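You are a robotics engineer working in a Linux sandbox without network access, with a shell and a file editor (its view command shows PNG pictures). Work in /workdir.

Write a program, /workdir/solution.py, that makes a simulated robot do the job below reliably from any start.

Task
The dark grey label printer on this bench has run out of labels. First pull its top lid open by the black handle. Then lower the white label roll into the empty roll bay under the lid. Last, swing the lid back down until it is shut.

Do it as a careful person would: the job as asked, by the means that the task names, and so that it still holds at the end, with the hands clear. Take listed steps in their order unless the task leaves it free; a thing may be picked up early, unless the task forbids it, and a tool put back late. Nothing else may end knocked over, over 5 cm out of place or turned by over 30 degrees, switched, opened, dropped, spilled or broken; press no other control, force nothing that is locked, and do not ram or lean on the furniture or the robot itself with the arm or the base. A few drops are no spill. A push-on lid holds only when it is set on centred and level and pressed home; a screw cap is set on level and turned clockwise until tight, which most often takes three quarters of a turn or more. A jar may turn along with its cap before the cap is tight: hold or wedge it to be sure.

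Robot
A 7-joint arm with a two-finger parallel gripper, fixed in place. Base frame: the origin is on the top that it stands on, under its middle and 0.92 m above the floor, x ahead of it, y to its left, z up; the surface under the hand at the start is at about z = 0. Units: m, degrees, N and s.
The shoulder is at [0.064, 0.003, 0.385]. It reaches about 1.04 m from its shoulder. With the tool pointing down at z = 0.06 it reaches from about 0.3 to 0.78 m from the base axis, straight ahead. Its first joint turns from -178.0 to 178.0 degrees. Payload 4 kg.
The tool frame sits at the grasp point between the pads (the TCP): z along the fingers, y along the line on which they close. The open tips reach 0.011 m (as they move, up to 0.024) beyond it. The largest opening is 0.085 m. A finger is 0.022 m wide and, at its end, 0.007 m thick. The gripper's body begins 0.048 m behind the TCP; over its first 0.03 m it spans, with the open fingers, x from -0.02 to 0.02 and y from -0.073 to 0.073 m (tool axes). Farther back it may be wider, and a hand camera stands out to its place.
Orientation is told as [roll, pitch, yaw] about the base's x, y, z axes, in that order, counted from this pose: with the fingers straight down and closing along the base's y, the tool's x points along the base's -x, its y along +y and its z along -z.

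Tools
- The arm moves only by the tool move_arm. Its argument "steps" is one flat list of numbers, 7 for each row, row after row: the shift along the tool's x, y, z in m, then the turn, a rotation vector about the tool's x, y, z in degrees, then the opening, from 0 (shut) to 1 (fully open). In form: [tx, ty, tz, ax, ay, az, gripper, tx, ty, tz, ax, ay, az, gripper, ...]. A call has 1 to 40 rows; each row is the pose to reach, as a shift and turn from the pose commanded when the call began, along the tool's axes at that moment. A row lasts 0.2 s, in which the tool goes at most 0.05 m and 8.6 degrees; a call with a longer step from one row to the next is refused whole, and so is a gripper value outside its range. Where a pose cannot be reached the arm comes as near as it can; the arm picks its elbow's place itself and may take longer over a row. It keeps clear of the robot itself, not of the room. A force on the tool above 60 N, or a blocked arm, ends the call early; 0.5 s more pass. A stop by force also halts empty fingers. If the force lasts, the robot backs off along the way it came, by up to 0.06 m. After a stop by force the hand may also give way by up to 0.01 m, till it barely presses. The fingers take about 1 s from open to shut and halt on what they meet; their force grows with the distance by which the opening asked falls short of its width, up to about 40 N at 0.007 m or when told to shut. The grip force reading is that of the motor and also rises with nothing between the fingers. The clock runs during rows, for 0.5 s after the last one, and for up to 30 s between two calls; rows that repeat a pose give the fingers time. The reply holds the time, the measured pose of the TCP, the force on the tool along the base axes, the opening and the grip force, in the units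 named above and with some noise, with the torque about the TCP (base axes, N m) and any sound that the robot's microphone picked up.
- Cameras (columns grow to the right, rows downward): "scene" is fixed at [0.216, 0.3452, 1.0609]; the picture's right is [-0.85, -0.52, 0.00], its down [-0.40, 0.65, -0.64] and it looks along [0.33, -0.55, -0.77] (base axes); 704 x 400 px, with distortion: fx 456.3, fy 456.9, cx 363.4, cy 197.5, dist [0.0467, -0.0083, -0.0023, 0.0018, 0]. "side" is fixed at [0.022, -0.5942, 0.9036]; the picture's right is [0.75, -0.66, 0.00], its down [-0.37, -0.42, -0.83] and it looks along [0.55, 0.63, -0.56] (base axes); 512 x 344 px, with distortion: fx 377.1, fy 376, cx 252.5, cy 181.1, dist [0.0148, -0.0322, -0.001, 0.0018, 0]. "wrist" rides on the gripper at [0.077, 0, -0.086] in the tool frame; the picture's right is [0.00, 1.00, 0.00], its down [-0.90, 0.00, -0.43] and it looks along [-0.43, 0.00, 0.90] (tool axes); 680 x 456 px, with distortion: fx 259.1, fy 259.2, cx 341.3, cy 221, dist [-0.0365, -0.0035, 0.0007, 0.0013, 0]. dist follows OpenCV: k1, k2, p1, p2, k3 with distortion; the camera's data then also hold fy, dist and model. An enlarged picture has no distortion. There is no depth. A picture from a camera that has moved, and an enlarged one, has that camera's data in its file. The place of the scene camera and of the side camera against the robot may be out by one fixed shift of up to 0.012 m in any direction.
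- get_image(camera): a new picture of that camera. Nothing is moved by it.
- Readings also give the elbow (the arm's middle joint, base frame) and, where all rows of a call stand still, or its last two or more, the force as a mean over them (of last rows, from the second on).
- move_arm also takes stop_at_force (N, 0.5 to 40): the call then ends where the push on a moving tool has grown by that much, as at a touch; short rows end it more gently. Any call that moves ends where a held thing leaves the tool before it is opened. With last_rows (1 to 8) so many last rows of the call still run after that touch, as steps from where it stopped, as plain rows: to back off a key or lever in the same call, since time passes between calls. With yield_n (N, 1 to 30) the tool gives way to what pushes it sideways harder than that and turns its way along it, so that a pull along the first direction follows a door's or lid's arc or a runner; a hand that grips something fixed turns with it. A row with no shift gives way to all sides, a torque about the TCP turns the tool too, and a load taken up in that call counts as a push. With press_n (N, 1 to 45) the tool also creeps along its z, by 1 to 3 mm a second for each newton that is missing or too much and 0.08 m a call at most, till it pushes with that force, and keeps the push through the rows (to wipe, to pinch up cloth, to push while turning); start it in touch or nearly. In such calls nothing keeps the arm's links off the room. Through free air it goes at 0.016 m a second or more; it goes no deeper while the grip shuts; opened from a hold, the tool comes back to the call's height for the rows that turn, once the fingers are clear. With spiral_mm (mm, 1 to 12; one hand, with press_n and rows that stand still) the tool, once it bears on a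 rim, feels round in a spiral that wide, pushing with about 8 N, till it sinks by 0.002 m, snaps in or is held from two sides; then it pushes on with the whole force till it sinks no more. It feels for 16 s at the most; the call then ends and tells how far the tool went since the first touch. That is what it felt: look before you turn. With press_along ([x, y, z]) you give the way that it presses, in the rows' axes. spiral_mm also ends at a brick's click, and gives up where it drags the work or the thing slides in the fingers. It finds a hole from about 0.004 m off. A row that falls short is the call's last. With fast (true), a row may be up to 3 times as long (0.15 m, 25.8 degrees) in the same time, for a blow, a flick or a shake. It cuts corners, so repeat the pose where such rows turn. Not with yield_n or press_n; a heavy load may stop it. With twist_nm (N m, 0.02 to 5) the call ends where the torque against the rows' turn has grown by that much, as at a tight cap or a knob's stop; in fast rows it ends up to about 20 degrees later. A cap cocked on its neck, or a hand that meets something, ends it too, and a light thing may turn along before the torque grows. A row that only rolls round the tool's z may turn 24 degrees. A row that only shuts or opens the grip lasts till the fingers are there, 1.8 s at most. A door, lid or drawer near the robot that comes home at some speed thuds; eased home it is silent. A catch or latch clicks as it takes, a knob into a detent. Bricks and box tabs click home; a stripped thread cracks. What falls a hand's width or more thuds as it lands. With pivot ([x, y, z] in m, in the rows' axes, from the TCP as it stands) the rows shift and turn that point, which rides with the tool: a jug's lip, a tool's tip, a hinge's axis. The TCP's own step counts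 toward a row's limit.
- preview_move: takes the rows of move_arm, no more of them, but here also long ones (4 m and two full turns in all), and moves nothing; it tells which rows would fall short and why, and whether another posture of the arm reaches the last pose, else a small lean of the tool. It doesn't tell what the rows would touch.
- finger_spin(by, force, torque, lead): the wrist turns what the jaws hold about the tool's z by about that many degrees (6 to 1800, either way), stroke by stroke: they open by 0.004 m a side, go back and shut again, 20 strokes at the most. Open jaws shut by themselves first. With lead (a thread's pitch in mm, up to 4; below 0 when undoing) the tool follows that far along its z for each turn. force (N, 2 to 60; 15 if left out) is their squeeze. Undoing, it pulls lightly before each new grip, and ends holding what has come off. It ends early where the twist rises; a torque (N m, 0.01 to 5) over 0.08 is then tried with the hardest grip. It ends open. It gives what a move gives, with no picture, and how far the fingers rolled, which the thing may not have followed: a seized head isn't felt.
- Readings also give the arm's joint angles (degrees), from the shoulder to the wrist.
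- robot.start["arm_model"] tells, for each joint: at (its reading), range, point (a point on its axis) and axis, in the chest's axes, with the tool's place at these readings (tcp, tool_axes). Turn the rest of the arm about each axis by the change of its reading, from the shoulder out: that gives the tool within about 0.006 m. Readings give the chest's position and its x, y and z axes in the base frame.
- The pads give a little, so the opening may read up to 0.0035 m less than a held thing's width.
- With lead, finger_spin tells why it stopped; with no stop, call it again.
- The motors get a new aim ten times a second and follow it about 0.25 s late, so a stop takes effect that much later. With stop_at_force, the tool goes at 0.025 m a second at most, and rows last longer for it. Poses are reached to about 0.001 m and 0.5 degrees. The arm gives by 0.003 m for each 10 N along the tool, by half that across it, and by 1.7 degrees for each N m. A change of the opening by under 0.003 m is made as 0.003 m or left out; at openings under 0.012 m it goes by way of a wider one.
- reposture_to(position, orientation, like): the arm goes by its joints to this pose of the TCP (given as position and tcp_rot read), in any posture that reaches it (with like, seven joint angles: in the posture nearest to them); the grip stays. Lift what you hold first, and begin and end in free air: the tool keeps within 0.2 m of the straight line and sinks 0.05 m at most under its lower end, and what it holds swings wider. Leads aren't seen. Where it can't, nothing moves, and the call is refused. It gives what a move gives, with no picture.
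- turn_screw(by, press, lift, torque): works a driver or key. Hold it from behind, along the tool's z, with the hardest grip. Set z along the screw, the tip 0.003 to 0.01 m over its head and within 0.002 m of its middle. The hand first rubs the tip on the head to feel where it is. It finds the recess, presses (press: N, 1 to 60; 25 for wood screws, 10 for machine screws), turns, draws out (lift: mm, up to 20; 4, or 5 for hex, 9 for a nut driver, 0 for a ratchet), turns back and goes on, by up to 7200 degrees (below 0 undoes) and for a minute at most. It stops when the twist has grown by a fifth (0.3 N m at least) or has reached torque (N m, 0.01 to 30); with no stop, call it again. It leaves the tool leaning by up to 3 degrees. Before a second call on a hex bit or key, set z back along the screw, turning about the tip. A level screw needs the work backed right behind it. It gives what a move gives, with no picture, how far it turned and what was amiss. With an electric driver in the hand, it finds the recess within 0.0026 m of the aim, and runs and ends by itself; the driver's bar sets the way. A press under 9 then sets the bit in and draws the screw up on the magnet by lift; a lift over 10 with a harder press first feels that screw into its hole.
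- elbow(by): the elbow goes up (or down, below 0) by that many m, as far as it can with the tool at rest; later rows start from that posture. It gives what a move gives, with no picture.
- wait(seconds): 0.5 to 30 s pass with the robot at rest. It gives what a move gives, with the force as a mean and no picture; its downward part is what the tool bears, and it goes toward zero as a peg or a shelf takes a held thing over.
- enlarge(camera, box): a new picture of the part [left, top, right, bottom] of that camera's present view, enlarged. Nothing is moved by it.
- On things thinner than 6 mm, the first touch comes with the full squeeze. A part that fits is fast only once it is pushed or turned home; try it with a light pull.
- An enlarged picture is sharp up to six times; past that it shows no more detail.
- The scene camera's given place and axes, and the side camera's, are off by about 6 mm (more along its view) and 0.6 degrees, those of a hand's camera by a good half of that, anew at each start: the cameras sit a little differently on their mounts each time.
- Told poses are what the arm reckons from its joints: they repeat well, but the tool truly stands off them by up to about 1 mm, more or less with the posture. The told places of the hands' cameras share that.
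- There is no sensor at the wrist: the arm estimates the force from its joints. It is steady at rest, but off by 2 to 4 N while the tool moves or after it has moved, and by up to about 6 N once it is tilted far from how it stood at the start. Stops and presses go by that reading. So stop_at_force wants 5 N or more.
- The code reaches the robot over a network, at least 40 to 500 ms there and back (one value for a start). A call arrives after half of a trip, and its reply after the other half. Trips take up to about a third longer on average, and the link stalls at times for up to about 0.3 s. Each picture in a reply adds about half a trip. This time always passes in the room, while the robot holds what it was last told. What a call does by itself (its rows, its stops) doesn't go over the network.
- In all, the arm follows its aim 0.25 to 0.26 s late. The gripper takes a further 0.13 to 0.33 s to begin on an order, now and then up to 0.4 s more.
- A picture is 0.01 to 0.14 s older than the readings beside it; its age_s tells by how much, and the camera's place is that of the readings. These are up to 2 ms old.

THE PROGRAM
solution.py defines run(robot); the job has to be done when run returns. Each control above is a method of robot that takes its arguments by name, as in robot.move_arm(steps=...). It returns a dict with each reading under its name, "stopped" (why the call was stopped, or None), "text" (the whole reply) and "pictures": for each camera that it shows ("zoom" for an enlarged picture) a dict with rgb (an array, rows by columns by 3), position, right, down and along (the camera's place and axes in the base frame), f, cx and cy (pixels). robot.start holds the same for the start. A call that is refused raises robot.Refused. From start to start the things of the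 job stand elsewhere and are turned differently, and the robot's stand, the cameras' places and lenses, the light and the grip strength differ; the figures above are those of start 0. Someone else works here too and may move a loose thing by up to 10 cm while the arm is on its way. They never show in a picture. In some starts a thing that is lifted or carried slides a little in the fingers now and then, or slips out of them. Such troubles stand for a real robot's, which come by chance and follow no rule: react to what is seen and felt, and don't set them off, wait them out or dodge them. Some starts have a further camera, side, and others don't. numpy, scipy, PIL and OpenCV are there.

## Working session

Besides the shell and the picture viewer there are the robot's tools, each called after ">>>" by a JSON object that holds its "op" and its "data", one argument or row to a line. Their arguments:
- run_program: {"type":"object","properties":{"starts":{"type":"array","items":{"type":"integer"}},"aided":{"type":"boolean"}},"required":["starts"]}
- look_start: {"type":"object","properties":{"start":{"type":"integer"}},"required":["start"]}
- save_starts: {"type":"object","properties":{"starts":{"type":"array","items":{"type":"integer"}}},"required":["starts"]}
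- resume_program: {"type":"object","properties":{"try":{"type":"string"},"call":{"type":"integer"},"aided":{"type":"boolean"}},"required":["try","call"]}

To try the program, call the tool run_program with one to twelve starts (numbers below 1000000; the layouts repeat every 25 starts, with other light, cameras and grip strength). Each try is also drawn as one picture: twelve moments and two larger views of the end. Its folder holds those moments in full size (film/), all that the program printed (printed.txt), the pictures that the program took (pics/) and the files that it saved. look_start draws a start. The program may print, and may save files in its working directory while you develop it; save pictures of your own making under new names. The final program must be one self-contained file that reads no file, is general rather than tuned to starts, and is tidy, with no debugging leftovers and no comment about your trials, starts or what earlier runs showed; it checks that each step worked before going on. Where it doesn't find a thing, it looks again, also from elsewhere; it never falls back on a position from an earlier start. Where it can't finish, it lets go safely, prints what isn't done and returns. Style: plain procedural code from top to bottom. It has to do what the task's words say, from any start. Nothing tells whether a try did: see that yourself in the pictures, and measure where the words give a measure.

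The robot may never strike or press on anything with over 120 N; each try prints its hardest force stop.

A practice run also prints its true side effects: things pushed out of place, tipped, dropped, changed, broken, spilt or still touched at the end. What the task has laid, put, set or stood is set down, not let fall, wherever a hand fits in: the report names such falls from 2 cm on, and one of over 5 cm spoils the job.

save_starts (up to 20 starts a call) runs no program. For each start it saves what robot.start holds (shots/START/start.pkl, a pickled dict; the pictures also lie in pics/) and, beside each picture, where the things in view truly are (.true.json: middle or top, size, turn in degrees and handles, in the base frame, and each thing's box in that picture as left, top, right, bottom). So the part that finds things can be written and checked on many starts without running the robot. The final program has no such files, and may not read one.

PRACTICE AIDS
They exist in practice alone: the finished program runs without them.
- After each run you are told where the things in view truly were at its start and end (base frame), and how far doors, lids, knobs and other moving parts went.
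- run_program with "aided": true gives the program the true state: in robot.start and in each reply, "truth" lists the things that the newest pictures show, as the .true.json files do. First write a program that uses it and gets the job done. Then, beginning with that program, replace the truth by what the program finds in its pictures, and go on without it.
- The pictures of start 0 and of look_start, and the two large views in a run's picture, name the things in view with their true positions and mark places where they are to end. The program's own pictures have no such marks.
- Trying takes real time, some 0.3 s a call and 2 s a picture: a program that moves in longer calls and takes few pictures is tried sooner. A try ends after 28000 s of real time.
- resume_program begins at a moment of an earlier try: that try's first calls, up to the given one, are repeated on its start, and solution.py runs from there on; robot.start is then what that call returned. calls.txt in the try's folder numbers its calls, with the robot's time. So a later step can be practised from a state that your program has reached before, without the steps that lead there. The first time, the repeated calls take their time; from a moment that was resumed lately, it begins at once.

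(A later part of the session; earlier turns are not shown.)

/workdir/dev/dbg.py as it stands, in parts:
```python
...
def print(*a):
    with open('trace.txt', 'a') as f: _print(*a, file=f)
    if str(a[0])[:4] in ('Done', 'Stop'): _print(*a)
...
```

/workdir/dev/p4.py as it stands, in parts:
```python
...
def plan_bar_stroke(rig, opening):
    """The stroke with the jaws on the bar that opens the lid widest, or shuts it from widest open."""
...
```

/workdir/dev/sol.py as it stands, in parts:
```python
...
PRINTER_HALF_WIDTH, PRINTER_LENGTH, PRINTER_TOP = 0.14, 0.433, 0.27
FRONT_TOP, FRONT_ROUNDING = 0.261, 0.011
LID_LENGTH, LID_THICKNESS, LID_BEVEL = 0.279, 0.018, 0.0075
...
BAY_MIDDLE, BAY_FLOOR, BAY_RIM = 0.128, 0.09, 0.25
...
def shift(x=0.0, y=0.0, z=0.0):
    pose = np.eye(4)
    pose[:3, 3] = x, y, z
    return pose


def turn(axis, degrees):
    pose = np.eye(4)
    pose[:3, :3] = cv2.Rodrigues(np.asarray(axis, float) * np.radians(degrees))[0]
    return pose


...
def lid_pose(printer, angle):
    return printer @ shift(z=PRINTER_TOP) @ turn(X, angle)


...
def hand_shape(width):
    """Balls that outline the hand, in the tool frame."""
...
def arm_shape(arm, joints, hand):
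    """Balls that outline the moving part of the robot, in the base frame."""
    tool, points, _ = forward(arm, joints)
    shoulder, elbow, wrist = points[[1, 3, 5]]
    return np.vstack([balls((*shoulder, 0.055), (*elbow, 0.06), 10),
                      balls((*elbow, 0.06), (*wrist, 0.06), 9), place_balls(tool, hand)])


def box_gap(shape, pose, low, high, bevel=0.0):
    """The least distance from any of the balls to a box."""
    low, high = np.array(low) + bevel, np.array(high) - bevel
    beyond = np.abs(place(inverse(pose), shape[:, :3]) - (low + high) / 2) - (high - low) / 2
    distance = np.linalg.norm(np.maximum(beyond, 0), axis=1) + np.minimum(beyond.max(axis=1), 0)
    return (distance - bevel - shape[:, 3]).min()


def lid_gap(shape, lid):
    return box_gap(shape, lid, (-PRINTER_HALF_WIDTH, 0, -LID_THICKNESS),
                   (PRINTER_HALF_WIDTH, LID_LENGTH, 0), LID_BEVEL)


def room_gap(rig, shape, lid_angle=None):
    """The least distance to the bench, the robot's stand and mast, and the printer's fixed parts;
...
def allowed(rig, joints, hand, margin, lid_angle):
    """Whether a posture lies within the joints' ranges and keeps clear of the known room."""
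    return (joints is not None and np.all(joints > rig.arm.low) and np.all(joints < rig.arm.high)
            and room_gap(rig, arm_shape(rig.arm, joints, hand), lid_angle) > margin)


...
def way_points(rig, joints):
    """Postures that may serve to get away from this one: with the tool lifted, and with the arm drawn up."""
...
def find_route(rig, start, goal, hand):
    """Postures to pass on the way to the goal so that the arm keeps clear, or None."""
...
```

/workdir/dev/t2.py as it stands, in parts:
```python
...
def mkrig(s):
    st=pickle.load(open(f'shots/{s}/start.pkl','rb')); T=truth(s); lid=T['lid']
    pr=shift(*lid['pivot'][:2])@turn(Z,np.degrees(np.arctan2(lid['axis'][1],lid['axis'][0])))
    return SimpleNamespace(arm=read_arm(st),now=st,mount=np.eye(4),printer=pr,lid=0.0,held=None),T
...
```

```bash
cd /workdir; sed -n '30,150p' $(find runs/032_start39 -name trace.txt) | cut -c1-260
```

```text
# fit_lid -> (0.823, 90.887)
# measure_lid -> True
#   lidnow 90.9
27 move_a t75.2 p[0.7636, 0.2979, 0.5643] r[-38.4, 38.0, -161.1] F[-0.3, 0.4, 1.9] op0.0536/0.2 q[5, 54, -9, 14, -38, 85, 18]
# spot_roll -> pose[0.404 0.144 0.104 0.    0.    0.   ]
# find_route -> [[-3, 15, 0, 75, 0, 90, 8], [22, 14, 0, 119, 0, 46, 8]]
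29 repost t78.2 p[0.6648, 0.1419, 0.5139] r[-18.1, 18.3, -164.4] F[0.0, 2.0, 2.4] op0.0536/0.1 q[1, 34, -3, 46, -20, 87, 14]
30 repost t80.4 p[0.4822, -0.024, 0.4819] r[0.0, 0.1, -175.0] F[-1.0, 0.8, 2.0] op0.0536/0.0 q[-2, 15, 3, 75, -1, 90, 9]
31 repost t83.5 p[0.3678, 0.1232, 0.2652] r[0.0, 0.0, -150.0] F[0.8, 0.1, 2.8] op0.0536/0.1 q[22, 14, 0, 119, 0, 46, 8]
# spot_roll -> pose[0.39  0.138 0.104 0.    0.    0.   ]
# share roll 1.00
# measure_roll -> pose[0.3942 0.1364 0.104  0.     0.     0.    ]
# plan_lowering -> None
# plan_lowering -> None
# plan_lowering -> None
# plan_lowering -> {'way': 'pose[ 0.6538  0.4565  0.408   2.4471 -8.9055 44.9453]', 'grip': 'pose[ -0.0012   0.0343  -0.0097 179.4451  -0.      14.1226]', 'joints': '[40, 54, 0, 24, -1, 83, 5]', 'strain': '43.150'}
# plan_pick -> (pose[  0.3942   0.1364   0.104    0.       0.     -30.    ], pose[ -0.0012   0.0343  -0.0097 179.4451  -0.      14.1226], 0, [32, 32, 0, 122, 20, 23, -80])
# find_route -> ([32, 32, 0, 122, 20, 23, -80])
34 repost t91.4 p[0.4107, 0.1669, 0.154] r[0.2, 8.9, 150.0] F[-1.1, 0.7, 2.0] op0.0536/0.0 q[33, 32, 2, 121, 18, 23, -77]
# spot_roll -> None
# share roll 0.92
# measure_roll -> pose[  0.3954   0.1358   0.1034   0.       0.     -30.    ]
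37 move_a t93.9 p[0.412, 0.1663, 0.1396] r[0.3, 8.8, 150.0] F[-0.5, 1.2, 1.0] op0.0536/0.1 q[33, 34, 3, 122, 18, 21, -78]
38 move_a t96.5 p[0.4109, 0.1661, 0.0939] r[0.2, 8.9, 150.0] F[0.9, -0.1, 2.2] op0.0536/0.1 q[36, 41, 6, 123, 19, 13, -80]
39 move_a t98.3 p[0.4113, 0.1656, 0.0936] r[0.0, 8.8, 150.0] F[0.7, -1.0, 2.9] op0.0399/30.6 q[35, 41, 6, 123, 19, 12, -79] TRUE roll ([0.394, 0.136, 0.052], 0, -39.0)
40 move_a t100.2 p[0.4112, 0.1669, 0.1539] r[-0.2, 8.8, 149.9] F[-1.9, 1.0, -4.8] op0.0396/29.1 q[32, 32, 1, 122, 18, 23, -78] TRUE roll ([0.396, 0.136, 0.111], 3, -39.0)
41 wait TRUE roll ([0.398, 0.135, 0.11], 6, -38.0)
# share roll 0.96
# measure_held -> True
#   held pose[   0.0001    0.0342   -0.0066    4.7841    1.7902 -179.8377]
# plan_lowering -> None
44 get_im {'taken': ''} TRUE roll ([0.398, 0.134, 0.11], 6, -38.0)
# share roll 0.96
# measure_held -> True
#   held pose[  -0.        0.0344   -0.0065    3.9954    1.8214 -179.8511]
# plan_lowering -> None
# share roll 0.96
# measure_held -> True
#   held pose[  -0.0001    0.0345   -0.0065    3.7431    1.9069 -179.8528]
# plan_lowering -> None
48 get_im {'taken': ''} TRUE roll ([0.398, 0.134, 0.11], 7, -38.0)
# share roll 0.95
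# measure_held -> True
#   held pose[  -0.0001    0.0345   -0.0064    3.7117    1.9341 -179.8526]
# plan_lowering -> {'way': 'pose[  0.3954   0.1358   0.1634   0.       0.     -30.    ]', 'grip': 'pose[  0.0003   0.0344  -0.0071 178.7299   0.154    3.6885]', 'joints': '[27, 33, 0, 117, 5, 30, -62]', 'strain': '0.484'}
# find_route -> ([27, 33, 0, 117, 5, 30, -62])
49 repost t109.4 p[0.413, 0.1653, 0.1562] r[1.3, 2.7, 150.3] F[-0.6, 0.8, -4.1] op0.0393/27.5 q[27, 33, 0, 117, 6, 30, -62] TRUE roll ([0.396, 0.135, 0.113], 1, -37.0)
50 wait TRUE roll ([0.396, 0.135, 0.114], 1, -37.0)
51 get_im {'taken': ''} TRUE roll ([0.396, 0.135, 0.113], 1, -37.0)
# share roll 0.94
# measure_held -> True
#   held pose[  -0.0008    0.0348   -0.0061    2.6311    2.7288 -179.8435]
52 move_a t112.1 p[0.4136, 0.1655, 0.1473] r[1.6, 1.6, 150.2] F[-0.6, 0.9, -5.0] op0.0393/27.9 q[26, 35, -1, 116, 5, 30, -61] TRUE roll ([0.396, 0.135, 0.105], 0, -37.0)
53 move_a t115.4 p[0.414, 0.1656, 0.0953] r[1.6, 1.6, 150.2] F[1.2, 0.2, -4.3] op0.0393/28.0 q[27, 42, 0, 117, 5, 21, -62] STOP stopped in row 4: the force on the tool changed by as much as was asked; the commanded pose now lies on the ro TRUE roll ([0.396, 0.
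54 move_a t116.7 p[0.4142, 0.1657, 0.0954] r[1.6, 1.7, 150.2] F[0.4, 0.3, 1.1] op0.0529/0.1 q[27, 42, 0, 117, 5, 21, -62]
55 move_a t118.6 p[0.4132, 0.1648, 0.1557] r[1.6, 1.7, 150.2] F[0.0, 1.0, 1.8] op0.0529/0.0 q[26, 34, 0, 116, 5, 31, -60]
56 move_a t119.5 p[0.4131, 0.165, 0.1562] r[1.6, 1.6, 150.2] F[0.2, 0.3, 3.1] op0.0529/0.0 q[26, 33, 0, 116, 5, 31, -60]
57 move_a t120.4 p[0.4132, 0.1651, 0.1564] r[1.6, 1.6, 150.2] F[0.2, 0.1, 2.7] op0.0529/0.0 q[26, 33, 0, 116, 5, 31, -60]
# find_route -> ([27, 15, 0, 118, 0, 46, -57])
58 repost t122.1 p[0.3588, 0.1569, 0.2648] r[0.0, 0.1, 149.8] F[0.5, 0.3, 1.7] op0.0529/0.0 q[26, 15, -2, 118, 1, 46, -59]
# spot_roll -> pose[0.3894 0.1338 0.104  0.     0.     0.    ]
# share roll 1.00
# measure_roll -> pose[0.3957 0.1355 0.104  0.     0.     0.    ]
# plan_lowering -> None
# plan_lowering -> None
# plan_lowering -> None
# plan_lowering -> {'way': 'pose[ 0.6538  0.4565  0.408   2.4471 -8.9055 44.9453]', 'grip': 'pose[ -0.0012   0.0343  -0.0097 179.4451  -0.      14.1226]', 'joints': '[40, 54, 0, 24, -1, 83, 5]', 'strain': '43.150'}
# plan_pick -> (pose[  0.3957   0.1355   0.104    0.       0.     -30.    ], pose[ -0.0012   0.0343  -0.0097 179.4451  -0.      14.1226], 0, [31, 32, 0, 121, 20, 23, -80])
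# find_route -> ([31, 32, 0, 121, 20, 23, -80])
61 repost t126.6 p[0.4122, 0.1661, 0.1542] r[-0.1, 9.0, 149.9] F[-1.3, 1.6, 1.6] op0.0529/0.2 q[33, 32, 2, 122, 17, 23, -76]
# spot_roll -> None
# share roll 0.88
# measure_roll -> pose[  0.3965   0.135    0.1035   0.       0.     -30.    ]
64 move_a t129.1 p[0.4122, 0.1652, 0.1396] r[-0.1, 9.0, 149.9] F[-1.7, 0.4, 2.2] op0.0529/0.1 q[34, 34, 3, 122, 17, 20, -77]
65 move_a t131.7 p[0.4121, 0.1651, 0.0939] r[-0.1, 9.0, 149.9] F[1.0, -0.2, 2.4] op0.0529/0.1 q[36, 41, 6, 123, 18, 12, -78]
66 move_a t133.7 p[0.4123, 0.1653, 0.0942] r[-0.4, 8.8, 149.8] F[1.0, 0.0, 1.6] op0.0399/30.9 q[35, 41, 6, 123, 18, 12, -78] TRUE roll ([0.396, 0.135, 0.052], 0, -38.0)
67 move_a t135.6 p[0.4127, 0.1652, 0.1547] r[-0.3, 9.1, 149.9] F[-0.7, 0.2, -5.0] op0.0399/30.6 q[32, 32, 2, 122, 18, 23, -78] TRUE roll ([0.396, 0.135, 0.113], 1, -38.0)
68 wait TRUE roll ([0.396, 0.135, 0.112], 1, -37.0)
# share roll 0.92
# measure_held -> True
#   held pose[  0.002    0.0336  -0.0072 -13.0681   1.6303 179.4357]
# plan_lowering -> {'way': 'pose[ 0.6538  0.4565  0.408   2.4471 -8.9055 44.9453]', 'grip': 'pose[  -0.001     0.0337   -0.0068 -178.4889    0.1276  -12.9991]', 'joints': '[39, 56, 0, 20, -2, 87, 6]', 'strain': '56.408'}
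# find_route -> [[39, 15, 0, 75, 0, 90, 6], [39, 56, 0, 20, -2, 87, 6]]
70 repost t140.8 p[0.4485, 0.2243, 0.2986] r[5.7, 5.8, -175.7] F[-2.1, -0.2, -5.0] op0.0399/30.3 q[36, 24, 0, 98, 9, 57, -36] TRUE roll ([0.45, 0.186, 0.261], 7, -4.0)
71 repost t143.8 p[0.3865, 0.2697, 0.4816] r[0.2, -0.2, -135.2] F[0.5, -0.2, -4.4] op0.0388/30.5 q[38, 15, -2, 75, 1, 90, 5] TRUE roll ([0.411, 0.245, 0.434], 1, 40.0)
72 repost t146.0 p[0.5227, 0.3863, 0.459] r[0.0, 8.5, -135.1] F[-1.1, 0.5, -5.4] op0.0388/31.0 q[39, 36, -2, 47, 0, 88, 5] TRUE roll ([0.553, 0.367, 0.412], 9, 40.0)
73 repost t148.2 p[0.6302, 0.481, 0.4005] r[0.0, 17.1, -135.0] F[-1.1, 1.1, -4.0] op0.0388/30.6 q[39, 57, -1, 19, 0, 88, 5] TRUE roll ([0.665, 0.466, 0.355], 17, 40.0)
74 wait TRUE roll ([0.665, 0.466, 0.354], 17, 40.0)
# share roll 0.93
# measure_held -> True
#   held pose[ -0.       0.0345  -0.0023   0.2888  -0.2974 179.9297]
76 move_a t151.5 p[0.6286, 0.48, 0.397] r[0.6, 14.7, -134.8] F[0.4, -0.2, -3.8] op0.0388/31.0 q[40, 64, 1, 2, -2, 99, 5] {'out of reach, approached as far as the arm can': 'row 2 (row 2: joint 4 at its end (1 is at the shoulder); short by 0.005 m and 7.0 degre
77 move_a t152.6 p[0.628, 0.4792, 0.3925] r[0.5, 14.2, -134.8] F[0.5, 0.8, -3.3] op0.0388/31.1 q[40, 64, 2, 2, -2, 100, 5] {'out of reach, approached as far as the arm can': 'row 1 (row 1: joint 4 at its end (1 is at the shoulder); short by 0.018 m and 3.0 deg
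78 move_a t153.5 p[0.6278, 0.4784, 0.392] r[0.4, 14.0, -134.9] F[-0.3, -0.6, -5.0] op0.0388/31.1 q[40, 64, 2, 2, -2, 100, 5] {'out of reach, approached as far as the arm can': 'row 1 (row 1: joint 4 at its end (1 is at the shoulder); short by 0.003 m and 3.0 d
# plan_lowering -> None
# share roll 0.93
# measure_held -> True
#   held pose[ -0.0003   0.0347  -0.0023   0.6605  -0.2979 179.9291]
# plan_lowering -> None
# share roll 0.93
# measure_held -> True
#   held pose[ -0.0003   0.0348  -0.0022   0.6857  -0.3296 179.9289]
# plan_lowering -> {'way': 'pose[  0.3965   0.135    0.1635   0.       0.     -30.    ]', 'grip': 'pose[  0.0003   0.0347  -0.0024 179.7887  -0.109   -0.6851]', 'joints': '[25, 33, 0, 116, 0, 32, -54]', 'strain': '0.018'}
# find_route -> [[40, 25, 0, 45, 0, 110, 5], [25, 33, 0, 116, 0, 32, -54]]
83 repost t159.3 p[0.5393, 0.4018, 0.4935] r[0.0, 6.9, -135.2] F[-1.1, 0.3, -5.4] op0.0388/30.5 q[40, 45, 1, 23, -2, 105, 5] TRUE roll ([0.569, 0.381, 0.446], 7, 40.0)
84 repost t161.2 p[0.4233, 0.3032, 0.5636] r[0.1, -0.3, -135.3] F[-0.8, 0.4, -5.6] op0.0388/31.2 q[40, 25, 0, 45, 0, 110, 5] TRUE roll ([0.448, 0.278, 0.516], 1, 40.0)
85 repost t164.0 p[0.4811, 0.2678, 0.3404] r[-0.3, 0.0, -172.4] F[-0.3, 0.3, -5.1] op0.0388/30.6 q[33, 29, 1, 81, -1, 71, -24] TRUE roll ([0.486, 0.233, 0.292], 1, 3.0)
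86 repost t166.9 p[0.4143, 0.1651, 0.1615] r[0.0, -0.2, 149.8] F[0.3, -0.3, -5.4] op0.0388/31.3 q[26, 33, 2, 116, -2, 32, -53] TRUE roll ([0.397, 0.135, 0.114], 1, -35.0)
# share roll 0.93
# measure_held -> True
#   held pose[ -0.0002   0.0342  -0.0024   0.5756  -0.5508 179.9281]
89 move_a t169.6 p[0.4134, 0.1641, 0.1519] r[0.0, -0.3, 149.9] F[-1.0, -0.1, -4.0] op0.0388/31.1 q[26, 34, 2, 116, -2, 30, -52] TRUE roll ([0.396, 0.134, 0.104], 1, -35.0)
90 move_a t172.9 p[0.4143, 0.1652, 0.1] r[0.4, -0.2, 149.8] F[-0.2, 0.3, -4.0] op0.0388/30.8 q[26, 41, 2, 117, -3, 22, -52] STOP stopped in row 4: the force on the tool changed by as much as was asked; the commanded pose now lies on the ro TRUE roll ([0.397, 0
91 move_a t174.2 p[0.4139, 0.1646, 0.1002] r[0.4, -0.2, 149.8] F[0.5, 0.1, 1.5] op0.0536/0.1 q[26, 41, 2, 117, -3, 22, -52]
92 move_a t176.3 p[0.4144, 0.1647, 0.1603] r[0.3, -0.1, 149.8] F[-0.3, 0.3, 0.5] op0.0536/0.0 q[27, 33, 2, 116, -2, 32, -53]
93 move_a t177.2 p[0.4138, 0.1634, 0.1609] r[0.4, -0.2, 149.8] F[-2.0, 0.3, 1.5] op0.0536/0.1 q[26, 33, 2, 116, -2, 32, -52]
94 move_a t178.1 p[0.4138, 0.1635, 0.1608] r[0.4, -0.2, 149.8] F[-1.9, 0.4, 1.7] op0.0536/0.0 q[26, 33, 2, 116, -2, 32, -52]
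# find_route -> ([27, 15, 0, 118, 0, 46, -57])
95 repost t179.8 p[0.36, 0.1557, 0.2647] r[0.1, -0.1, 150.2] F[-1.7, 1.0, 0.8] op0.0536/0.1 q[28, 15, 1, 118, 0, 47, -57]
# spot_roll -> pose[0.3905 0.137  0.104  0.     0.     0.    ]
# share roll 1.00
```

```bash
cd /workdir; cat dev/t2.py | head -40; cat dev/bay.py | head -40; for s in 11 89 4; do head -24 $(find runs/032_start$s -name trace.txt) | cut -c1-200; done; diff dev/v2/p1.py dev/p1.py
```

```text
import sys,pickle,json,time; sys.path.insert(0,'dev')
from sol import *
np.set_printoptions(precision=0,suppress=True)
def truth(s):
    out={}
    for c in ('wrist','scene','side'):
        try:
            for t in json.load(open(f'shots/{s}/pics/000_{c}.true.json'))['things']: out[t['name'].split()[-1]]=t
        except FileNotFoundError: pass
    return out
def mkrig(s):
    st=pickle.load(open(f'shots/{s}/start.pkl','rb')); T=truth(s); lid=T['lid']
    pr=shift(*lid['pivot'][:2])@turn(Z,np.degrees(np.arctan2(lid['axis'][1],lid['axis'][0])))
    return SimpleNamespace(arm=read_arm(st),now=st,mount=np.eye(4),printer=pr,lid=0.0,held=None),T
if __name__=='__main__':
  for s in map(int,sys.argv[1:]):
    rig,T=mkrig(s); t=time.time()
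    D=lambda k: {**{n:(round(float(c.cell_contents))) for n,c in zip(k.hold.__code__.co_freevars,k.hold.__closure__) if n in('lean','tilt','side')},'end':float(k.end),'tip':k.tip_over,'strain':round(k.strain),'q':k.joints}
    sw=plan_bar_stroke(rig,True); print(s,D(sw)); rig.lid=sw.end; rig.aim=sw.hold(sw.end); rig.now=dict(rig.now)
    if rig.lid<86:
        sw=plan_finger_stroke(rig,np.arange(92,rig.lid+3,-2),False); print('    push',D(sw)); rig.lid=sw.end
    r=plan_pick(rig,shift(*T['roll']['centre'][:2],0.104)); print('    pick',round(heading_of(r[0])),r[1:],plan_lowering(rig,roll_grip(r[1])))
    sw=plan_bar_stroke(rig,False)
    if sw.start!=rig.lid:
        sw=plan_finger_stroke(rig,[sw.start-6],True); print('    pull',D(sw)); rig.lid=sw.end; sw=plan_bar_stroke(rig,False)
    print('    shut',sw.start,D(sw),f'{time.time()-t:.1f}s')
import sys; sys.path.insert(0,'dev')
from lidv import *
from PIL import Image
ims=[]
for run in ('runs/024_start150','runs/023_start127','runs/023_start128'):
    for d in views(run):
        if d['cam']=='wrist' and d['printer'] is not None and d['lid']>80:
            c=place(inverse(d['printer']),d['pose'][:3,3]); print(run,d['n'],c.round(3),d['held'] is not None)
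            if abs(c[0])<0.1 and 0.05<c[1]<0.3 and d['held'] is None and len(ims)<6:
                v=mk(d); row=[]
                for z in (0.25,0.09):
                    g=level_grid((0,0.14),0.16,0.0008,z)
                    im=sample(v.rgb,project(v,place(d['printer'],g)))
                    im=(255*(im/255).clip(0,1)**0.5).astype(np.uint8).copy()
                    for t in np.arange(-0.16,0.161,0.02):
                        k=int(round((t+0.16)/0.0008)); im[::4,k]=(255,255,0) if abs(t)>1e-6 else (255,0,0); im[k,::4]=(255,255,0) if abs(t)>1e-6 else (255,0,0)
                    row.append(im)
                ims.append(np.vstack(row)); print('  used')
Image.fromarray(np.hstack(ims[:4])).save('pics/bay.png')
TRUE {'name': 'invoice label printer lid', 'centre': [0.304, 0.516, 0.261], 'axis': [-0.71, 0.71, 0.0], 'pivot': [0.403, 0.615, 0.27]}
TRUE {'name': 'label roll', 'centre': [0.837, -0.06, 0.052]}
# find_route -> None
# find_route -> None
# find_route -> ([132, -12, 50, 93, 15, 72, -157])
1 repost t6.8 p[0.368, 0.1628, 0.6025] r[8.0, 3.8, -84.8] F[-0.3, -0.9, 0.8] op0.0851/0.0 q[123, -12, 76, 72, 15, 102, 53] TRUE lid -0.0 TRUE roll ([0.837, -0.06, 0.052], 0, -60.0)
2 repost t12.7 p[0.311, 0.282, 0.5739] r[-10.5, 13.1, -171.3] F[1.3, 0.5, -0.1] op0.0851/0.0 q[121, -10, 60, 82, 12, 86, -49]
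3 repost t18.8 p[0.2063, 0.3732, 0.5423] r[-15.6, -18.7, 108.1] F[1.3, -0.4, 1.3] op0.0851/0.1 q[122, -10, 43, 93, 11, 71, -154]
# find_route -> None
# find_route -> None
# find_route -> None
# find_route -> None
# find_route -> None
# find_route -> ([143, -20, 50, 101, 27, 70, -81])
6 repost t26.1 p[0.1917, 0.353, 0.5104] r[-19.2, 14.6, -166.8] F[1.5, 0.3, 1.2] op0.0851/0.1 q[138, -18, 48, 101, 23, 69, -77]
# find_route -> None
# find_route -> [[138, -33, 48, 101, 23, 69, -77], [0, 8, 0, 60, 0, 112, 33], [25, 11, -50, 73, 10, 88, 33]]
9 repost t29.4 p[0.2197, 0.3274, 0.5428] r[-31.7, 5.7, -169.1] F[1.5, 0.5, 2.1] op0.0851/0.0 q[133, -30, 48, 101, 19, 68, -73]
10 repost t31.6 p[0.2989, 0.245, 0.5951] r[-19.3, 20.0, -168.3] F[1.5, 0.1, 0.9] op0.0851/0.1 q[102, -22, 36, 91, 16, 80, -49]
11 repost t34.0 p[0.3426, 0.1721, 0.6184] r[-2.3, 21.0, -160.4] F[0.4, 1.3, 0.1] op0.0851/0.1 q[65, -12, 22, 81, 11, 90, -21]
12 repost t36.3 p[0.382, 0.0991, 0.6193] r[5.9, 10.2, -153.7] F[0.5, 1.3, -0.4] op0.0851/0.1 q[37, -2, 14, 70, 6, 101, 5]
13 repost t38.6 p[0.4097, 0.0001, 0.6101] r[-0.2, 0.0, -147.4] F[-0.4, 0.2, 0.4] op0.0851/0.0 q[0, 8, 0, 60, 0, 112, 33]
14 repost t40.7 p[0.3925, 0.2048, 0.5724] r[3.0, 3.7, -111.6] F[0.6, 0.0, 0.2] op0.0851/0.1 q[13, 10, -24, 66, 5, 100, 33]
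15 repost t42.8 p[0.2422, 0.3821, 0.5498] r[7.8, 9.2, -73.7] F[1.3, 0.4, -0.4] op0.0851/0.0 q[25, 11, -49, 73, 10, 88, 33]
TRUE {'name': 'invoice label printer lid', 'centre': [0.658, 0.474, 0.261], 'axis': [0.71, 0.71, 0.0], 'pivot': [0.757, 0.375, 0.27]}
TRUE {'name': 'label roll', 'centre': [0.395, 0.136, 0.052]}
# find_route -> None
# find_route -> None
# find_route -> None
# find_route -> None
# find_route -> None
# find_route -> ([73, -7, 25, 87, 6, 59, -143])
1 repost t7.1 p[0.3975, 0.1388, 0.6283] r[13.8, 8.7, -90.0] F[-1.1, -2.1, -1.7] op0.0851/0.1 q[104, -11, 66, 70, 12, 97, 56] TRUE lid -0.0 TRUE roll ([0.395, 0.136, 0.052], 0, -39.0)
2 repost t13.2 p[0.4063, 0.2316, 0.6267] r[-19.7, 22.1, 173.4] F[-3.6, -0.5, -4.4] op0.0851/0.0 q[94, -10, 49, 79, 11, 79, -46]
3 repost t19.0 p[0.4008, 0.3225, 0.6145] r[-29.4, -28.4, 93.3] F[-3.0, -2.8, -1.4] op0.0851/0.0 q[69, -7, 22, 87, 5, 59, -142]
# find_route -> None
# find_route -> None
# find_route -> None
# find_route -> None
# find_route -> None
# find_route -> [[69, -13, 22, 87, 5, 59, -142], [1, 8, 0, 60, 0, 112, -62], [26, 11, -25, 97, 15, 33, -62]]
6 repost t23.1 p[0.3907, 0.2986, 0.6575] r[-32.5, -33.7, 94.8] F[-2.5, -0.1, -1.7] op0.0851/0.1 q[64, -12, 18, 87, 4, 59, -140]
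7 repost t26.0 p[0.436, 0.1509, 0.6212] r[-23.1, -2.7, 102.1] F[-2.8, 0.8, -0.4] op0.0851/0.0 q[38, -2, 14, 74, 3, 86, -102]
8 repost t29.0 p[0.4094, 0.0048, 0.6102] r[-0.1, -0.2, 117.9] F[-1.8, -0.5, -2.4] op0.0851/0.0 q[2, 8, 3, 60, -1, 112, -62]
9 repost t32.0 p[0.5138, 0.1707, 0.5189] r[-14.7, 13.7, 141.9] F[-3.6, -2.1, -0.9] op0.0851/0.0 q[17, 10, -8, 79, 7, 72, -62]
10 repost t34.9 p[0.4599, 0.4052, 0.4656] r[-32.0, 25.5, 168.1] F[-1.6, 0.2, -2.4] op0.0851/0.1 q[28, 11, -22, 98, 13, 33, -61]
# find_route -> ([41, 26, 0, 55, -1, 75, 44])
13 repost t42.9 p[0.5236, 0.4159, 0.5278] r[16.4, 17.6, -92.3] F[-1.6, -2.8, -2.0] op0.0851/0.1 q[40, 26, -2, 55, 0, 75, 43]
TRUE {'name': 'invoice label printer lid', 'centre': [0.657, 0.191, 0.261], 'axis': [0.71, 0.71, 0.0], 'pivot': [0.757, 0.092, 0.27]}
TRUE {'name': 'label roll', 'centre': [0.515, -0.106, 0.052]}
# find_route -> None
# find_route -> None
# find_route -> [[24, -1, 0, 68, 1, 83, -138], [24, 5, 0, 68, 1, 83, -138]]
1 repost t6.6 p[0.3781, 0.1004, 0.6641] r[12.8, 8.3, -97.3] F[-1.2, -1.1, 0.0] op0.0851/0.1 q[90, -9, 58, 64, 10, 106, 55] TRUE lid -0.0 TRUE roll ([0.515, -0.106, 0.052], 0, 125.0)
2 repost t12.4 p[0.4076, 0.1417, 0.6739] r[-15.1, 19.6, 161.5] F[-0.6, -0.1, 0.9] op0.0851/0.1 q[65, -6, 35, 66, 8, 94, -44]
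3 repost t18.1 p[0.4614, 0.1735, 0.6584] r[-21.6, -21.5, 69.4] F[-0.1, -0.4, 0.6] op0.0851/0.1 q[35, -1, 11, 69, 1, 82, -139]
4 repost t19.5 p[0.4859, 0.1842, 0.6109] r[-17.1, -17.3, 68.1] F[-0.8, -0.2, 1.0] op0.0851/0.1 q[24, 5, 0, 69, 1, 82, -138]
# find_route -> ([25, 40, 0, 38, 0, 102, -50])
7 repost t24.1 p[0.5441, 0.2196, 0.5485] r[-11.9, -0.4, 110.4] F[-0.9, -0.8, 0.4] op0.0851/0.1 q[24, 23, -1, 53, 1, 92, -94]
8 repost t27.2 p[0.5854, 0.2456, 0.4608] r[0.0, -0.1, 155.2] F[0.7, -0.4, 1.4] op0.0851/0.0 q[24, 40, -2, 38, 1, 102, -50]
# find_route -> ([20, 22, 0, 53, 0, 92, 45])
11 repost t34.4 p[0.5547, 0.1859, 0.5498] r[7.9, 8.8, -114.1] F[-0.4, -0.4, 0.1] op0.0851/0.1 q[19, 23, -2, 53, 0, 93, 45]
# find_route -> ([19, 30, 0, 56, -1, 81, 136])
14 repost t41.4 p[0.6173, 0.1991, 0.4618] r[8.7, -8.1, -25.2] F[0.1, 0.7, 0.6] op0.0851/0.1 q[19, 31, 0, 56, 0, 81, 136]
# share printer 0.92
# share printer 0.75
# find_printer -> None [2.6s]
#   printer pose[ 0.7563  0.0923  0.001   0.      0.     44.9654] mount pose[-0.0007 -0.0008  0.0056 -0.0295  0.0877  0.0443]
# plan_bar_stroke -> {'hold': {'lean': -62, 'side': 180, 'tilt': -45}, 'width': '0.021', 'start': '0.000', 'end': '88', 'tip_over': '15', 'strain': '39.008', 'joints': '[57, 16, 25, 130, -26, -17, 51]
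17 move_a t46.5 p[0.6172, 0.199, 0.462] r[8.7, -8.1, -25.2] F[0.1, 0.7, 0.5] op0.0203/0.0 q[19, 31, 0, 56, 0, 81, 136]
# find_route -> ([57, 16, 25, 130, -26, -17, 51])
18 repost t49.9 p[0.5894, 0.3096, 0.3735] r[32.0, 5.6, -66.4] F[-0.2, -0.8, 0.3] op0.0203/0.3 q[36, 23, 10, 93, -11, 32, 92]
46a47,50
> def turn_about(point, axis, degrees):
>     return shift(*point) @ turn(axis, degrees) @ shift(*np.negative(point))
> 
> 
131a136,141
> def tipping_axis(arm, point):
>     """The level axis about which a turn tips an upright thing at this point toward the shoulder."""
>     axis = np.cross(point - arm.points[1], Z)
>     return axis / np.linalg.norm(axis)
> 
> 
190c200
<             box_gap(shape, base, (-0.11, 0.11, 0.75), (0.0, 0.23, 0.92), 0.02)]
---
>             box_gap(shape, base, (-0.1, 0.09, 0.79), (0.045, 0.27, 0.92), 0.02)]
```

```bash
cd /workdir; cat > dev/r1.py <<'E'
import sys; sys.path.insert(0,'dev')
from t2 import *
np.set_printoptions(precision=3,suppress=True,linewidth=200)
def gaps(rig,q,w=0.021):
    sh=arm_shape(rig.arm,np.array(q,float),hand_shape(w)); b=np.eye(4); half=PRINTER_HALF_WIDTH
    lid=lid_pose(rig.printer,rig.lid)
    return dict(stand=box_gap(sh,b,(-0.11,-0.13,0),(0.12,0.23,0.11)),col=box_gap(sh,b,(0.01,-0.05,0),(0.11,0.05,0.27)),mast=box_gap(sh,b,(-0.085,0.145,0),(-0.035,0.195,0.8),0.02),
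      head=box_gap(sh,b,(-0.1,0.09,0.79),(0.045,0.27,0.92),0.02),body=box_gap(sh,rig.printer,(-half,0,0),(half,LID_LENGTH,BAY_RIM)),front=box_gap(sh,rig.printer,(-half,LID_LENGTH,0),(half,PRINTER_LENGTH,FRONT_TOP)),lid=lid_gap(sh,lid),all=room_gap(rig,sh,rig.lid))
F=lambda d:' '.join(f'{k}{1000*v:.0f}' for k,v in d.items())
if __name__=='__main__':
    rig,T=mkrig(6)
    print(rig.arm.low,rig.arm.high,rig.arm.points)
    a=np.array([-19,20,2,71,-1,89,-135.]); rig.printer=shift(0.6145,-0.3296,-0.0005)@turn(Z,45.55); rig.now=dict(rig.now); rig.now['joint angles']=a
    s=plan_bar_stroke(rig,True); g=s.joints; print(g)
    for q in np.linspace(a,g,11): print(q.round(),F(gaps(rig,q)))
    for q in way_points(rig,g): print(None if q is None else (q.round(),F(gaps(rig,q)),allowed(rig,q,hand_shape(.021),0,0)))
    print(find_route(rig,a,g,hand_shape(0.021)))
E
python3 dev/r1.py
```

```text
[-167. -121. -167.   10. -167. -114. -167.] [167. 121. 167. 137. 167. 114. 167.] [[ 0.06   0.     0.256]
 [ 0.063 -0.005  0.385]
 [ 0.082 -0.001  0.594]
 [ 0.1    0.014  0.803]
 [ 0.278 -0.048  0.894]
 [ 0.366 -0.082  0.94 ]
 [ 0.367 -0.082  0.772]]
[  -0.16    -9.189   25.     133.909   -3.968   21.667 -101.123]
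[ -19.   20.    2.   71.   -1.   89. -135.] stand220 col60 mast129 head153 body191 front174 lid171 all60
[ -17.   17.    4.   77.   -1.   82. -132.] stand220 col60 mast129 head134 body179 front174 lid159 all60
[ -15.   14.    7.   84.   -2.   76. -128.] stand220 col60 mast130 head116 body167 front163 lid147 all60
[ -13.   11.    9.   90.   -2.   69. -125.] stand220 col60 mast130 head97 body156 front151 lid136 all60
[ -11.    8.   11.   96.   -2.   62. -121.] stand220 col60 mast130 head79 body144 front140 lid124 all60
[ -10.    5.   14.  102.   -2.   55. -118.] stand220 col60 mast130 head63 body133 front128 lid113 all60
[  -8.    2.   16.  109.   -3.   49. -115.] stand220 col60 mast130 head50 body122 front115 lid102 all50
[  -6.   -0.   18.  115.   -3.   42. -111.] stand220 col60 mast125 head40 body111 front103 lid91 all40
[  -4.   -3.   20.  121.   -3.   35. -108.] stand220 col60 mast114 head35 body100 front90 lid80 all35
[  -2.   -6.   23.  128.   -4.   28. -105.] stand220 col60 mast105 head35 body89 front79 lid69 all35
[  -0.   -9.   25.  134.   -4.   22. -101.] stand220 col60 mast99 head36 body79 front68 lid60 all36
(array([  -3.,  -15.,   19.,  123.,    2.,   38., -108.]), 'stand220 col60 mast86 head32 body149 front138 lid130 all32', np.True_)
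(array([  -3.,   -7.,   18.,  118.,   -1.,   36., -109.]), 'stand220 col60 mast101 head34 body149 front141 lid129 all34', np.True_)
(array([  -3.,  -23.,   21.,  127.,    5.,   41., -108.]), 'stand220 col60 mast84 head34 body155 front138 lid138 all34', np.True_)
(array([  -5.,  -16.,    7.,  125.,    7.,   38., -122.]), 'stand220 col60 mast80 head27 body155 front138 lid138 all27', np.True_)
(array([ -0., -12.,  32., 121.,  -5.,  38., -93.]), 'stand220 col60 mast95 head37 body149 front140 lid129 all37', np.True_)
(array([  -3.,  -17.,   17.,  106.,    3.,   57., -111.]), 'stand220 col60 mast84 head31 body249 front173 lid229 all31', np.True_)
(array([  -3.,  -10.,   16.,  102.,    1.,   55., -111.]), 'stand220 col60 mast92 head32 body249 front173 lid229 all32', np.True_)
(array([  -4.,  -24.,   18.,  110.,    5.,   60., -110.]), 'stand220 col60 mast84 head37 body252 front173 lid234 all37', np.True_)
(array([  -5.,  -19.,    6.,  108.,    6.,   58., -121.]), 'stand220 col60 mast80 head28 body252 front173 lid234 all28', np.True_)
(array([  -2.,  -15.,   27.,  104.,   -1.,   57., -100.]), 'stand220 col60 mast89 head34 body249 front173 lid229 all34', np.True_)
(array([  -3.,  -14.,   16.,   80.,    2.,   80., -110.]), 'stand220 col60 mast87 head32 body315 front173 lid311 all32', np.True_)
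(array([  -3.,   -7.,   16.,   75.,    0.,   78., -111.]), 'stand220 col60 mast101 head33 body315 front173 lid311 all33', np.True_)
(array([  -3.,  -20.,   17.,   83.,    3.,   83., -109.]), 'stand220 col60 mast83 head31 body315 front173 lid311 all31', np.True_)
(array([  -4.,  -15.,    6.,   81.,    5.,   81., -119.]), 'stand220 col60 mast83 head29 body315 front173 lid311 all29', np.True_)
(array([  -1.,  -11.,   27.,   77.,   -2.,   80., -101.]), 'stand220 col60 mast94 head35 body315 front173 lid311 all35', np.True_)
(array([  -0.,  -15.,   25.,  134.,   -4.,   22., -101.]), 'stand220 col60 mast91 head37 body114 front103 lid95 all37', np.True_)
(array([  -0.,  -24.,   25.,  134.,   -4.,   22., -101.]), 'stand220 col60 mast92 head46 body167 front156 lid148 all46', np.True_)
(array([  -0.,   -8.,    0.,   88.,    0.,  100., -101.]), 'stand220 col60 mast101 head36 body310 front173 lid296 all36', np.True_)
(array([  -0.,    8.,    0.,   60.,    0.,  112., -101.]), 'stand220 col60 mast131 head69 body315 front173 lid311 all60', np.True_)
(array([  -0.,   15.,    0.,   75.,    0.,   90., -101.]), 'stand220 col60 mast131 head106 body209 front173 lid191 all60', np.True_)
(array([  -0.,   25.,    0.,   45.,    0.,  110., -101.]), 'stand220 col60 mast131 head162 body292 front173 lid273 all60', np.True_)
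(array([  25.,   -8.,    0.,   88.,    0.,  100., -101.]), 'stand220 col60 mast125 head38 body314 front171 lid309 all38', np.True_)
(array([  25.,    8.,    0.,   60.,    0.,  112., -101.]), 'stand220 col60 mast131 head48 body314 front171 lid309 all48', np.True_)
(array([  25.,   15.,    0.,   75.,    0.,   90., -101.]), 'stand220 col60 mast131 head74 body297 front171 lid289 all60', np.True_)
(array([  25.,   25.,    0.,   45.,    0.,  110., -101.]), 'stand220 col60 mast131 head127 body314 front171 lid309 all60', np.True_)
(array([ -25.,   -8.,    0.,   88.,    0.,  100., -101.]), 'stand220 col60 mast78 head10 body288 front174 lid271 all10', np.True_)
(array([ -25.,    8.,    0.,   60.,    0.,  112., -101.]), 'stand220 col60 mast129 head84 body317 front174 lid312 all60', np.True_)
(array([ -25.,   15.,    0.,   75.,    0.,   90., -101.]), 'stand220 col60 mast129 head128 body208 front174 lid188 all60', np.True_)
(array([ -25.,   25.,    0.,   45.,    0.,  110., -101.]), 'stand220 col60 mast129 head188 body290 front174 lid270 all60', np.True_)
None
```

View /workdir/pics/bay.png

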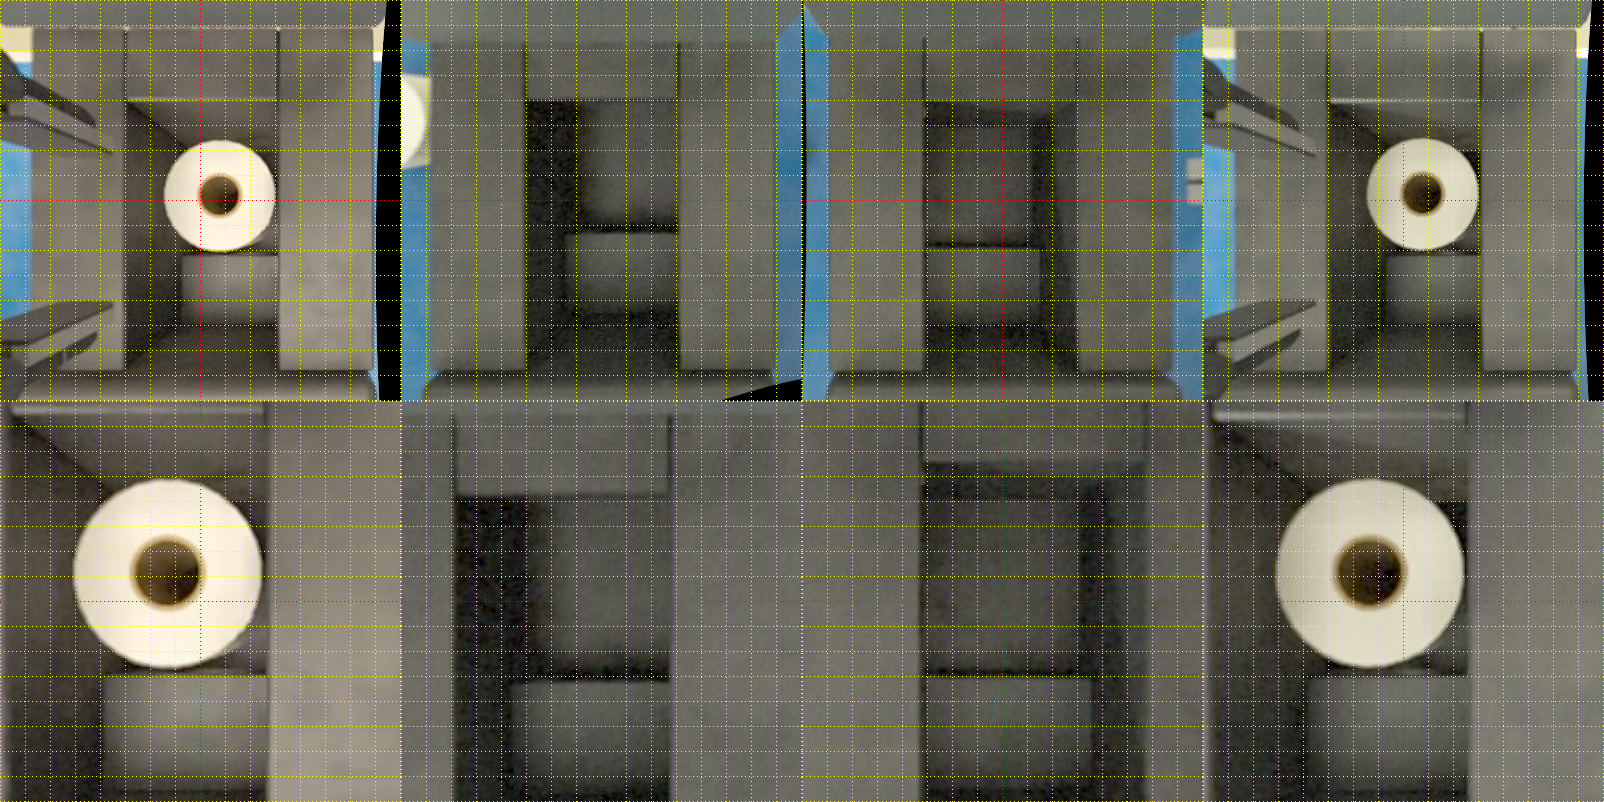

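```bash
cd /workdir; grep -n "" $(find runs/032_start139 -name trace.txt) | tail -62 | cut -c1-250
```

```text
306:# find_route -> [[39, 15, 0, 75, 0, 90, 22], [39, 48, 0, 37, -2, 76, 22]]
307:183 repost t301.5 p[0.4507, 0.2228, 0.2982] r[6.3, 4.9, -168.1] F[0.0, 0.6, -7.5] op0.0393/36.5 q[35, 24, 0, 98, 9, 57, -28] TRUE roll ([0.46, 0.184, 0.261], 7, 19.0)
308:184 repost t304.9 p[0.3886, 0.2671, 0.4817] r[-0.1, -0.3, -119.6] F[-0.1, -0.1, -6.8] op0.0393/36.3 q[38, 15, -2, 75, 0, 90, 21] TRUE roll ([0.418, 0.247, 0.441], 6, 68.0)
309:185 repost t307.7 p[0.615, 0.4664, 0.3943] r[4.2, 17.6, -118.9] F[-0.5, 1.6, -4.9] op0.0393/36.7 q[38, 49, -2, 36, -1, 77, 21] TRUE roll ([0.653, 0.456, 0.357], 13, 69.0)
310:186 wait TRUE roll ([0.653, 0.455, 0.357], 13, 69.0)
311:# share roll 0.89
312:# measure_held -> True
313:#   held pose[  0.0034   0.0346  -0.0093  -9.1566   1.1401 179.7098]
314:188 move_a t312.0 p[0.6203, 0.469, 0.3646] r[2.9, 14.5, -119.3] F[-0.2, 0.2, -4.8] op0.0393/36.2 q[38, 54, -2, 30, -1, 81, 21] TRUE roll ([0.657, 0.457, 0.326], 9, 68.0)
315:189 move_a t320.3 p[0.6323, 0.4785, 0.1839] r[-0.4, 6.0, -120.1] F[0.2, -1.2, 4.6] op0.0393/36.7 q[38, 73, -2, 20, -1, 82, 21] TRUE roll ([0.664, 0.462, 0.142], 0, 68.0)
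316:190 move_a t323.3 p[0.632, 0.4782, 0.1834] r[-0.5, 5.9, -120.1] F[-1.4, -0.8, 0.9] op0.0529/0.1 q[38, 73, -2, 20, -1, 82, 21] TRUE roll ([0.663, 0.462, 0.142], 0, 68.0)
317:191 move_a t325.4 p[0.6321, 0.4782, 0.2382] r[-0.5, 5.9, -120.1] F[0.0, 1.3, 0.9] op0.0529/0.1 q[39, 76, -2, 3, -1, 95, 21]
318:192 move_a t328.9 p[0.6151, 0.4651, 0.3948] r[4.1, 17.8, -119.1] F[0.4, 0.4, 0.5] op0.0529/0.1 q[38, 49, -4, 37, 0, 77, 21]
319:# share roll 1.00
320:# roll_is_in_bay -> True
321:# plan_bar_stroke -> {'hold': {'lean': -62, 'side': 180, 'tilt': -45}, 'width': '0.021', 'start': '91.028', 'end': '0', 'tip_over': '0', 'strain': '25.819', 'joints': '[6, 52, 0, 16, -46, 85, 20]'}
322:195 move_a t332.4 p[0.6153, 0.4656, 0.395] r[4.4, 17.8, -119.0] F[-0.4, -0.5, 1.2] op0.0207/0.1 q[38, 49, -4, 37, 1, 76, 20]
323:# find_route -> [[38, 43, -4, 37, 1, 76, 20], [6, 37, 0, 16, -46, 85, 20], [6, 52, 0, 16, -46, 85, 20]]
324:196 repost t333.8 p[0.6117, 0.4624, 0.4708] r[7.0, 23.1, -118.2] F[0.4, 0.9, 0.6] op0.0207/0.0 q[38, 43, -4, 36, 1, 77, 20]
325:197 repost t337.0 p[0.6908, 0.2895, 0.7472] r[-32.5, 52.4, -156.8] F[0.8, 1.7, 2.1] op0.0207/0.1 q[6, 38, -3, 15, -43, 85, 19]
326:198 repost t338.7 p[0.7628, 0.2973, 0.5648] r[-38.0, 38.4, -160.9] F[-0.4, 0.0, 4.6] op0.0207/0.1 q[6, 52, -4, 17, -42, 84, 20]
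327:199 move_a t342.0 p[0.7777, 0.342, 0.527] r[-37.9, 38.3, -160.8] F[-1.1, -1.3, 3.0] op0.0207/0.2 q[10, 56, -3, 16, -41, 80, 19]
328:# reach_lid -> True
329:200 move_a t343.6 p[0.7779, 0.3423, 0.5282] r[-37.8, 38.3, -161.0] F[-0.4, 0.2, 2.8] op0.01/41.3 q[10, 56, -3, 16, -41, 80, 19] TRUE lid 91.0
330:201 move_a t352.0 p[0.5727, 0.5472, 0.3258] r[36.8, 39.1, -110.2] F[0.2, 2.9, 4.4] op0.01/41.8 q[82, 48, 45, 83, -1, 16, -5] TRUE lid 4.1
331:202 move_a t356.1 p[0.5705, 0.5494, 0.3073] r[41.5, 37.5, -107.1] F[-3.5, -1.7, 13.2] op0.01/42.1 q[86, 53, 49, 84, 0, 14, -8] TRUE lid -0.0
332:203 move_a t358.1 p[0.5706, 0.5493, 0.3071] r[41.6, 37.5, -107.1] F[0.1, 1.2, 2.4] op0.0216/0.0 q[86, 53, 49, 84, 0, 14, -8]
333:204 move_a t360.3 p[0.5258, 0.534, 0.3456] r[39.3, 38.0, -108.4] F[-0.2, 0.7, 0.8] op0.0216/0.1 q[92, 46, 52, 89, 1, 16, -8]
334:# find_route -> [[83, 41, 46, 78, 2, 26, -1], [39, 26, 0, 43, 0, 87, 6]]
335:205 repost t361.9 p[0.5756, 0.5342, 0.4162] r[39.2, 37.8, -108.5] F[-0.6, 0.7, 1.4] op0.0216/0.1 q[83, 41, 46, 78, 2, 26, -1]
336:206 repost t364.4 p[0.5756, 0.4731, 0.4678] r[17.4, 29.9, -127.6] F[-0.6, 1.9, 0.1] op0.0216/0.0 q[60, 34, 22, 60, 2, 57, 2]
337:207 repost t366.9 p[0.529, 0.379, 0.594] r[2.3, 23.8, -134.6] F[0.2, 2.2, 0.3] op0.0216/0.2 q[38, 26, 0, 43, 0, 87, 6]
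338:# fit_lid -> (0.730, 0.000)
339:# fit_lid -> (0.730, 0.000)
340:# fit_lid -> (0.720, 0.000)
341:# fit_lid -> (0.720, 0.000)
342:# fit_lid -> (0.720, 0.000)
343:# fit_lid -> (0.710, 0.058)
344:# fit_lid -> (0.700, 0.115)
345:# fit_lid -> (0.705, 0.179)
346:# fit_lid -> (0.277, 34.345)
347:# fit_lid -> (0.267, 34.505)
348:# fit_lid -> (0.267, 34.651)
349:# fit_lid -> (0.267, 34.827)
350:# fit_lid -> (0.094, 41.349)
351:# fit_lid -> (0.094, 41.433)
352:# fit_lid -> (0.094, 41.555)
353:# fit_lid -> (0.016, 54.710)
354:# fit_lid -> (0.168, 61.584)
355:# fit_lid -> (0.162, 65.084)
356:# fit_lid -> (0.310, 70.346)
357:# fit_lid -> (0.302, 69.576)
358:# fit_lid -> (0.310, 70.367)
359:# fit_lid -> (0.012, 82.442)
360:# fit_lid -> (0.025, 83.139)
361:# fit_lid -> (0.000, 88.000)
362:# fit_lid -> (0.000, 92.000)
363:# fit_lid -> (0.000, 96.000)
364:# fit_lid -> (0.000, 100.000)
365:# measure_lid_from_above -> True [2.5s]
366:#   lidnow 0.0
367:Done: the roll stands in the bay and the lid is shut.
```

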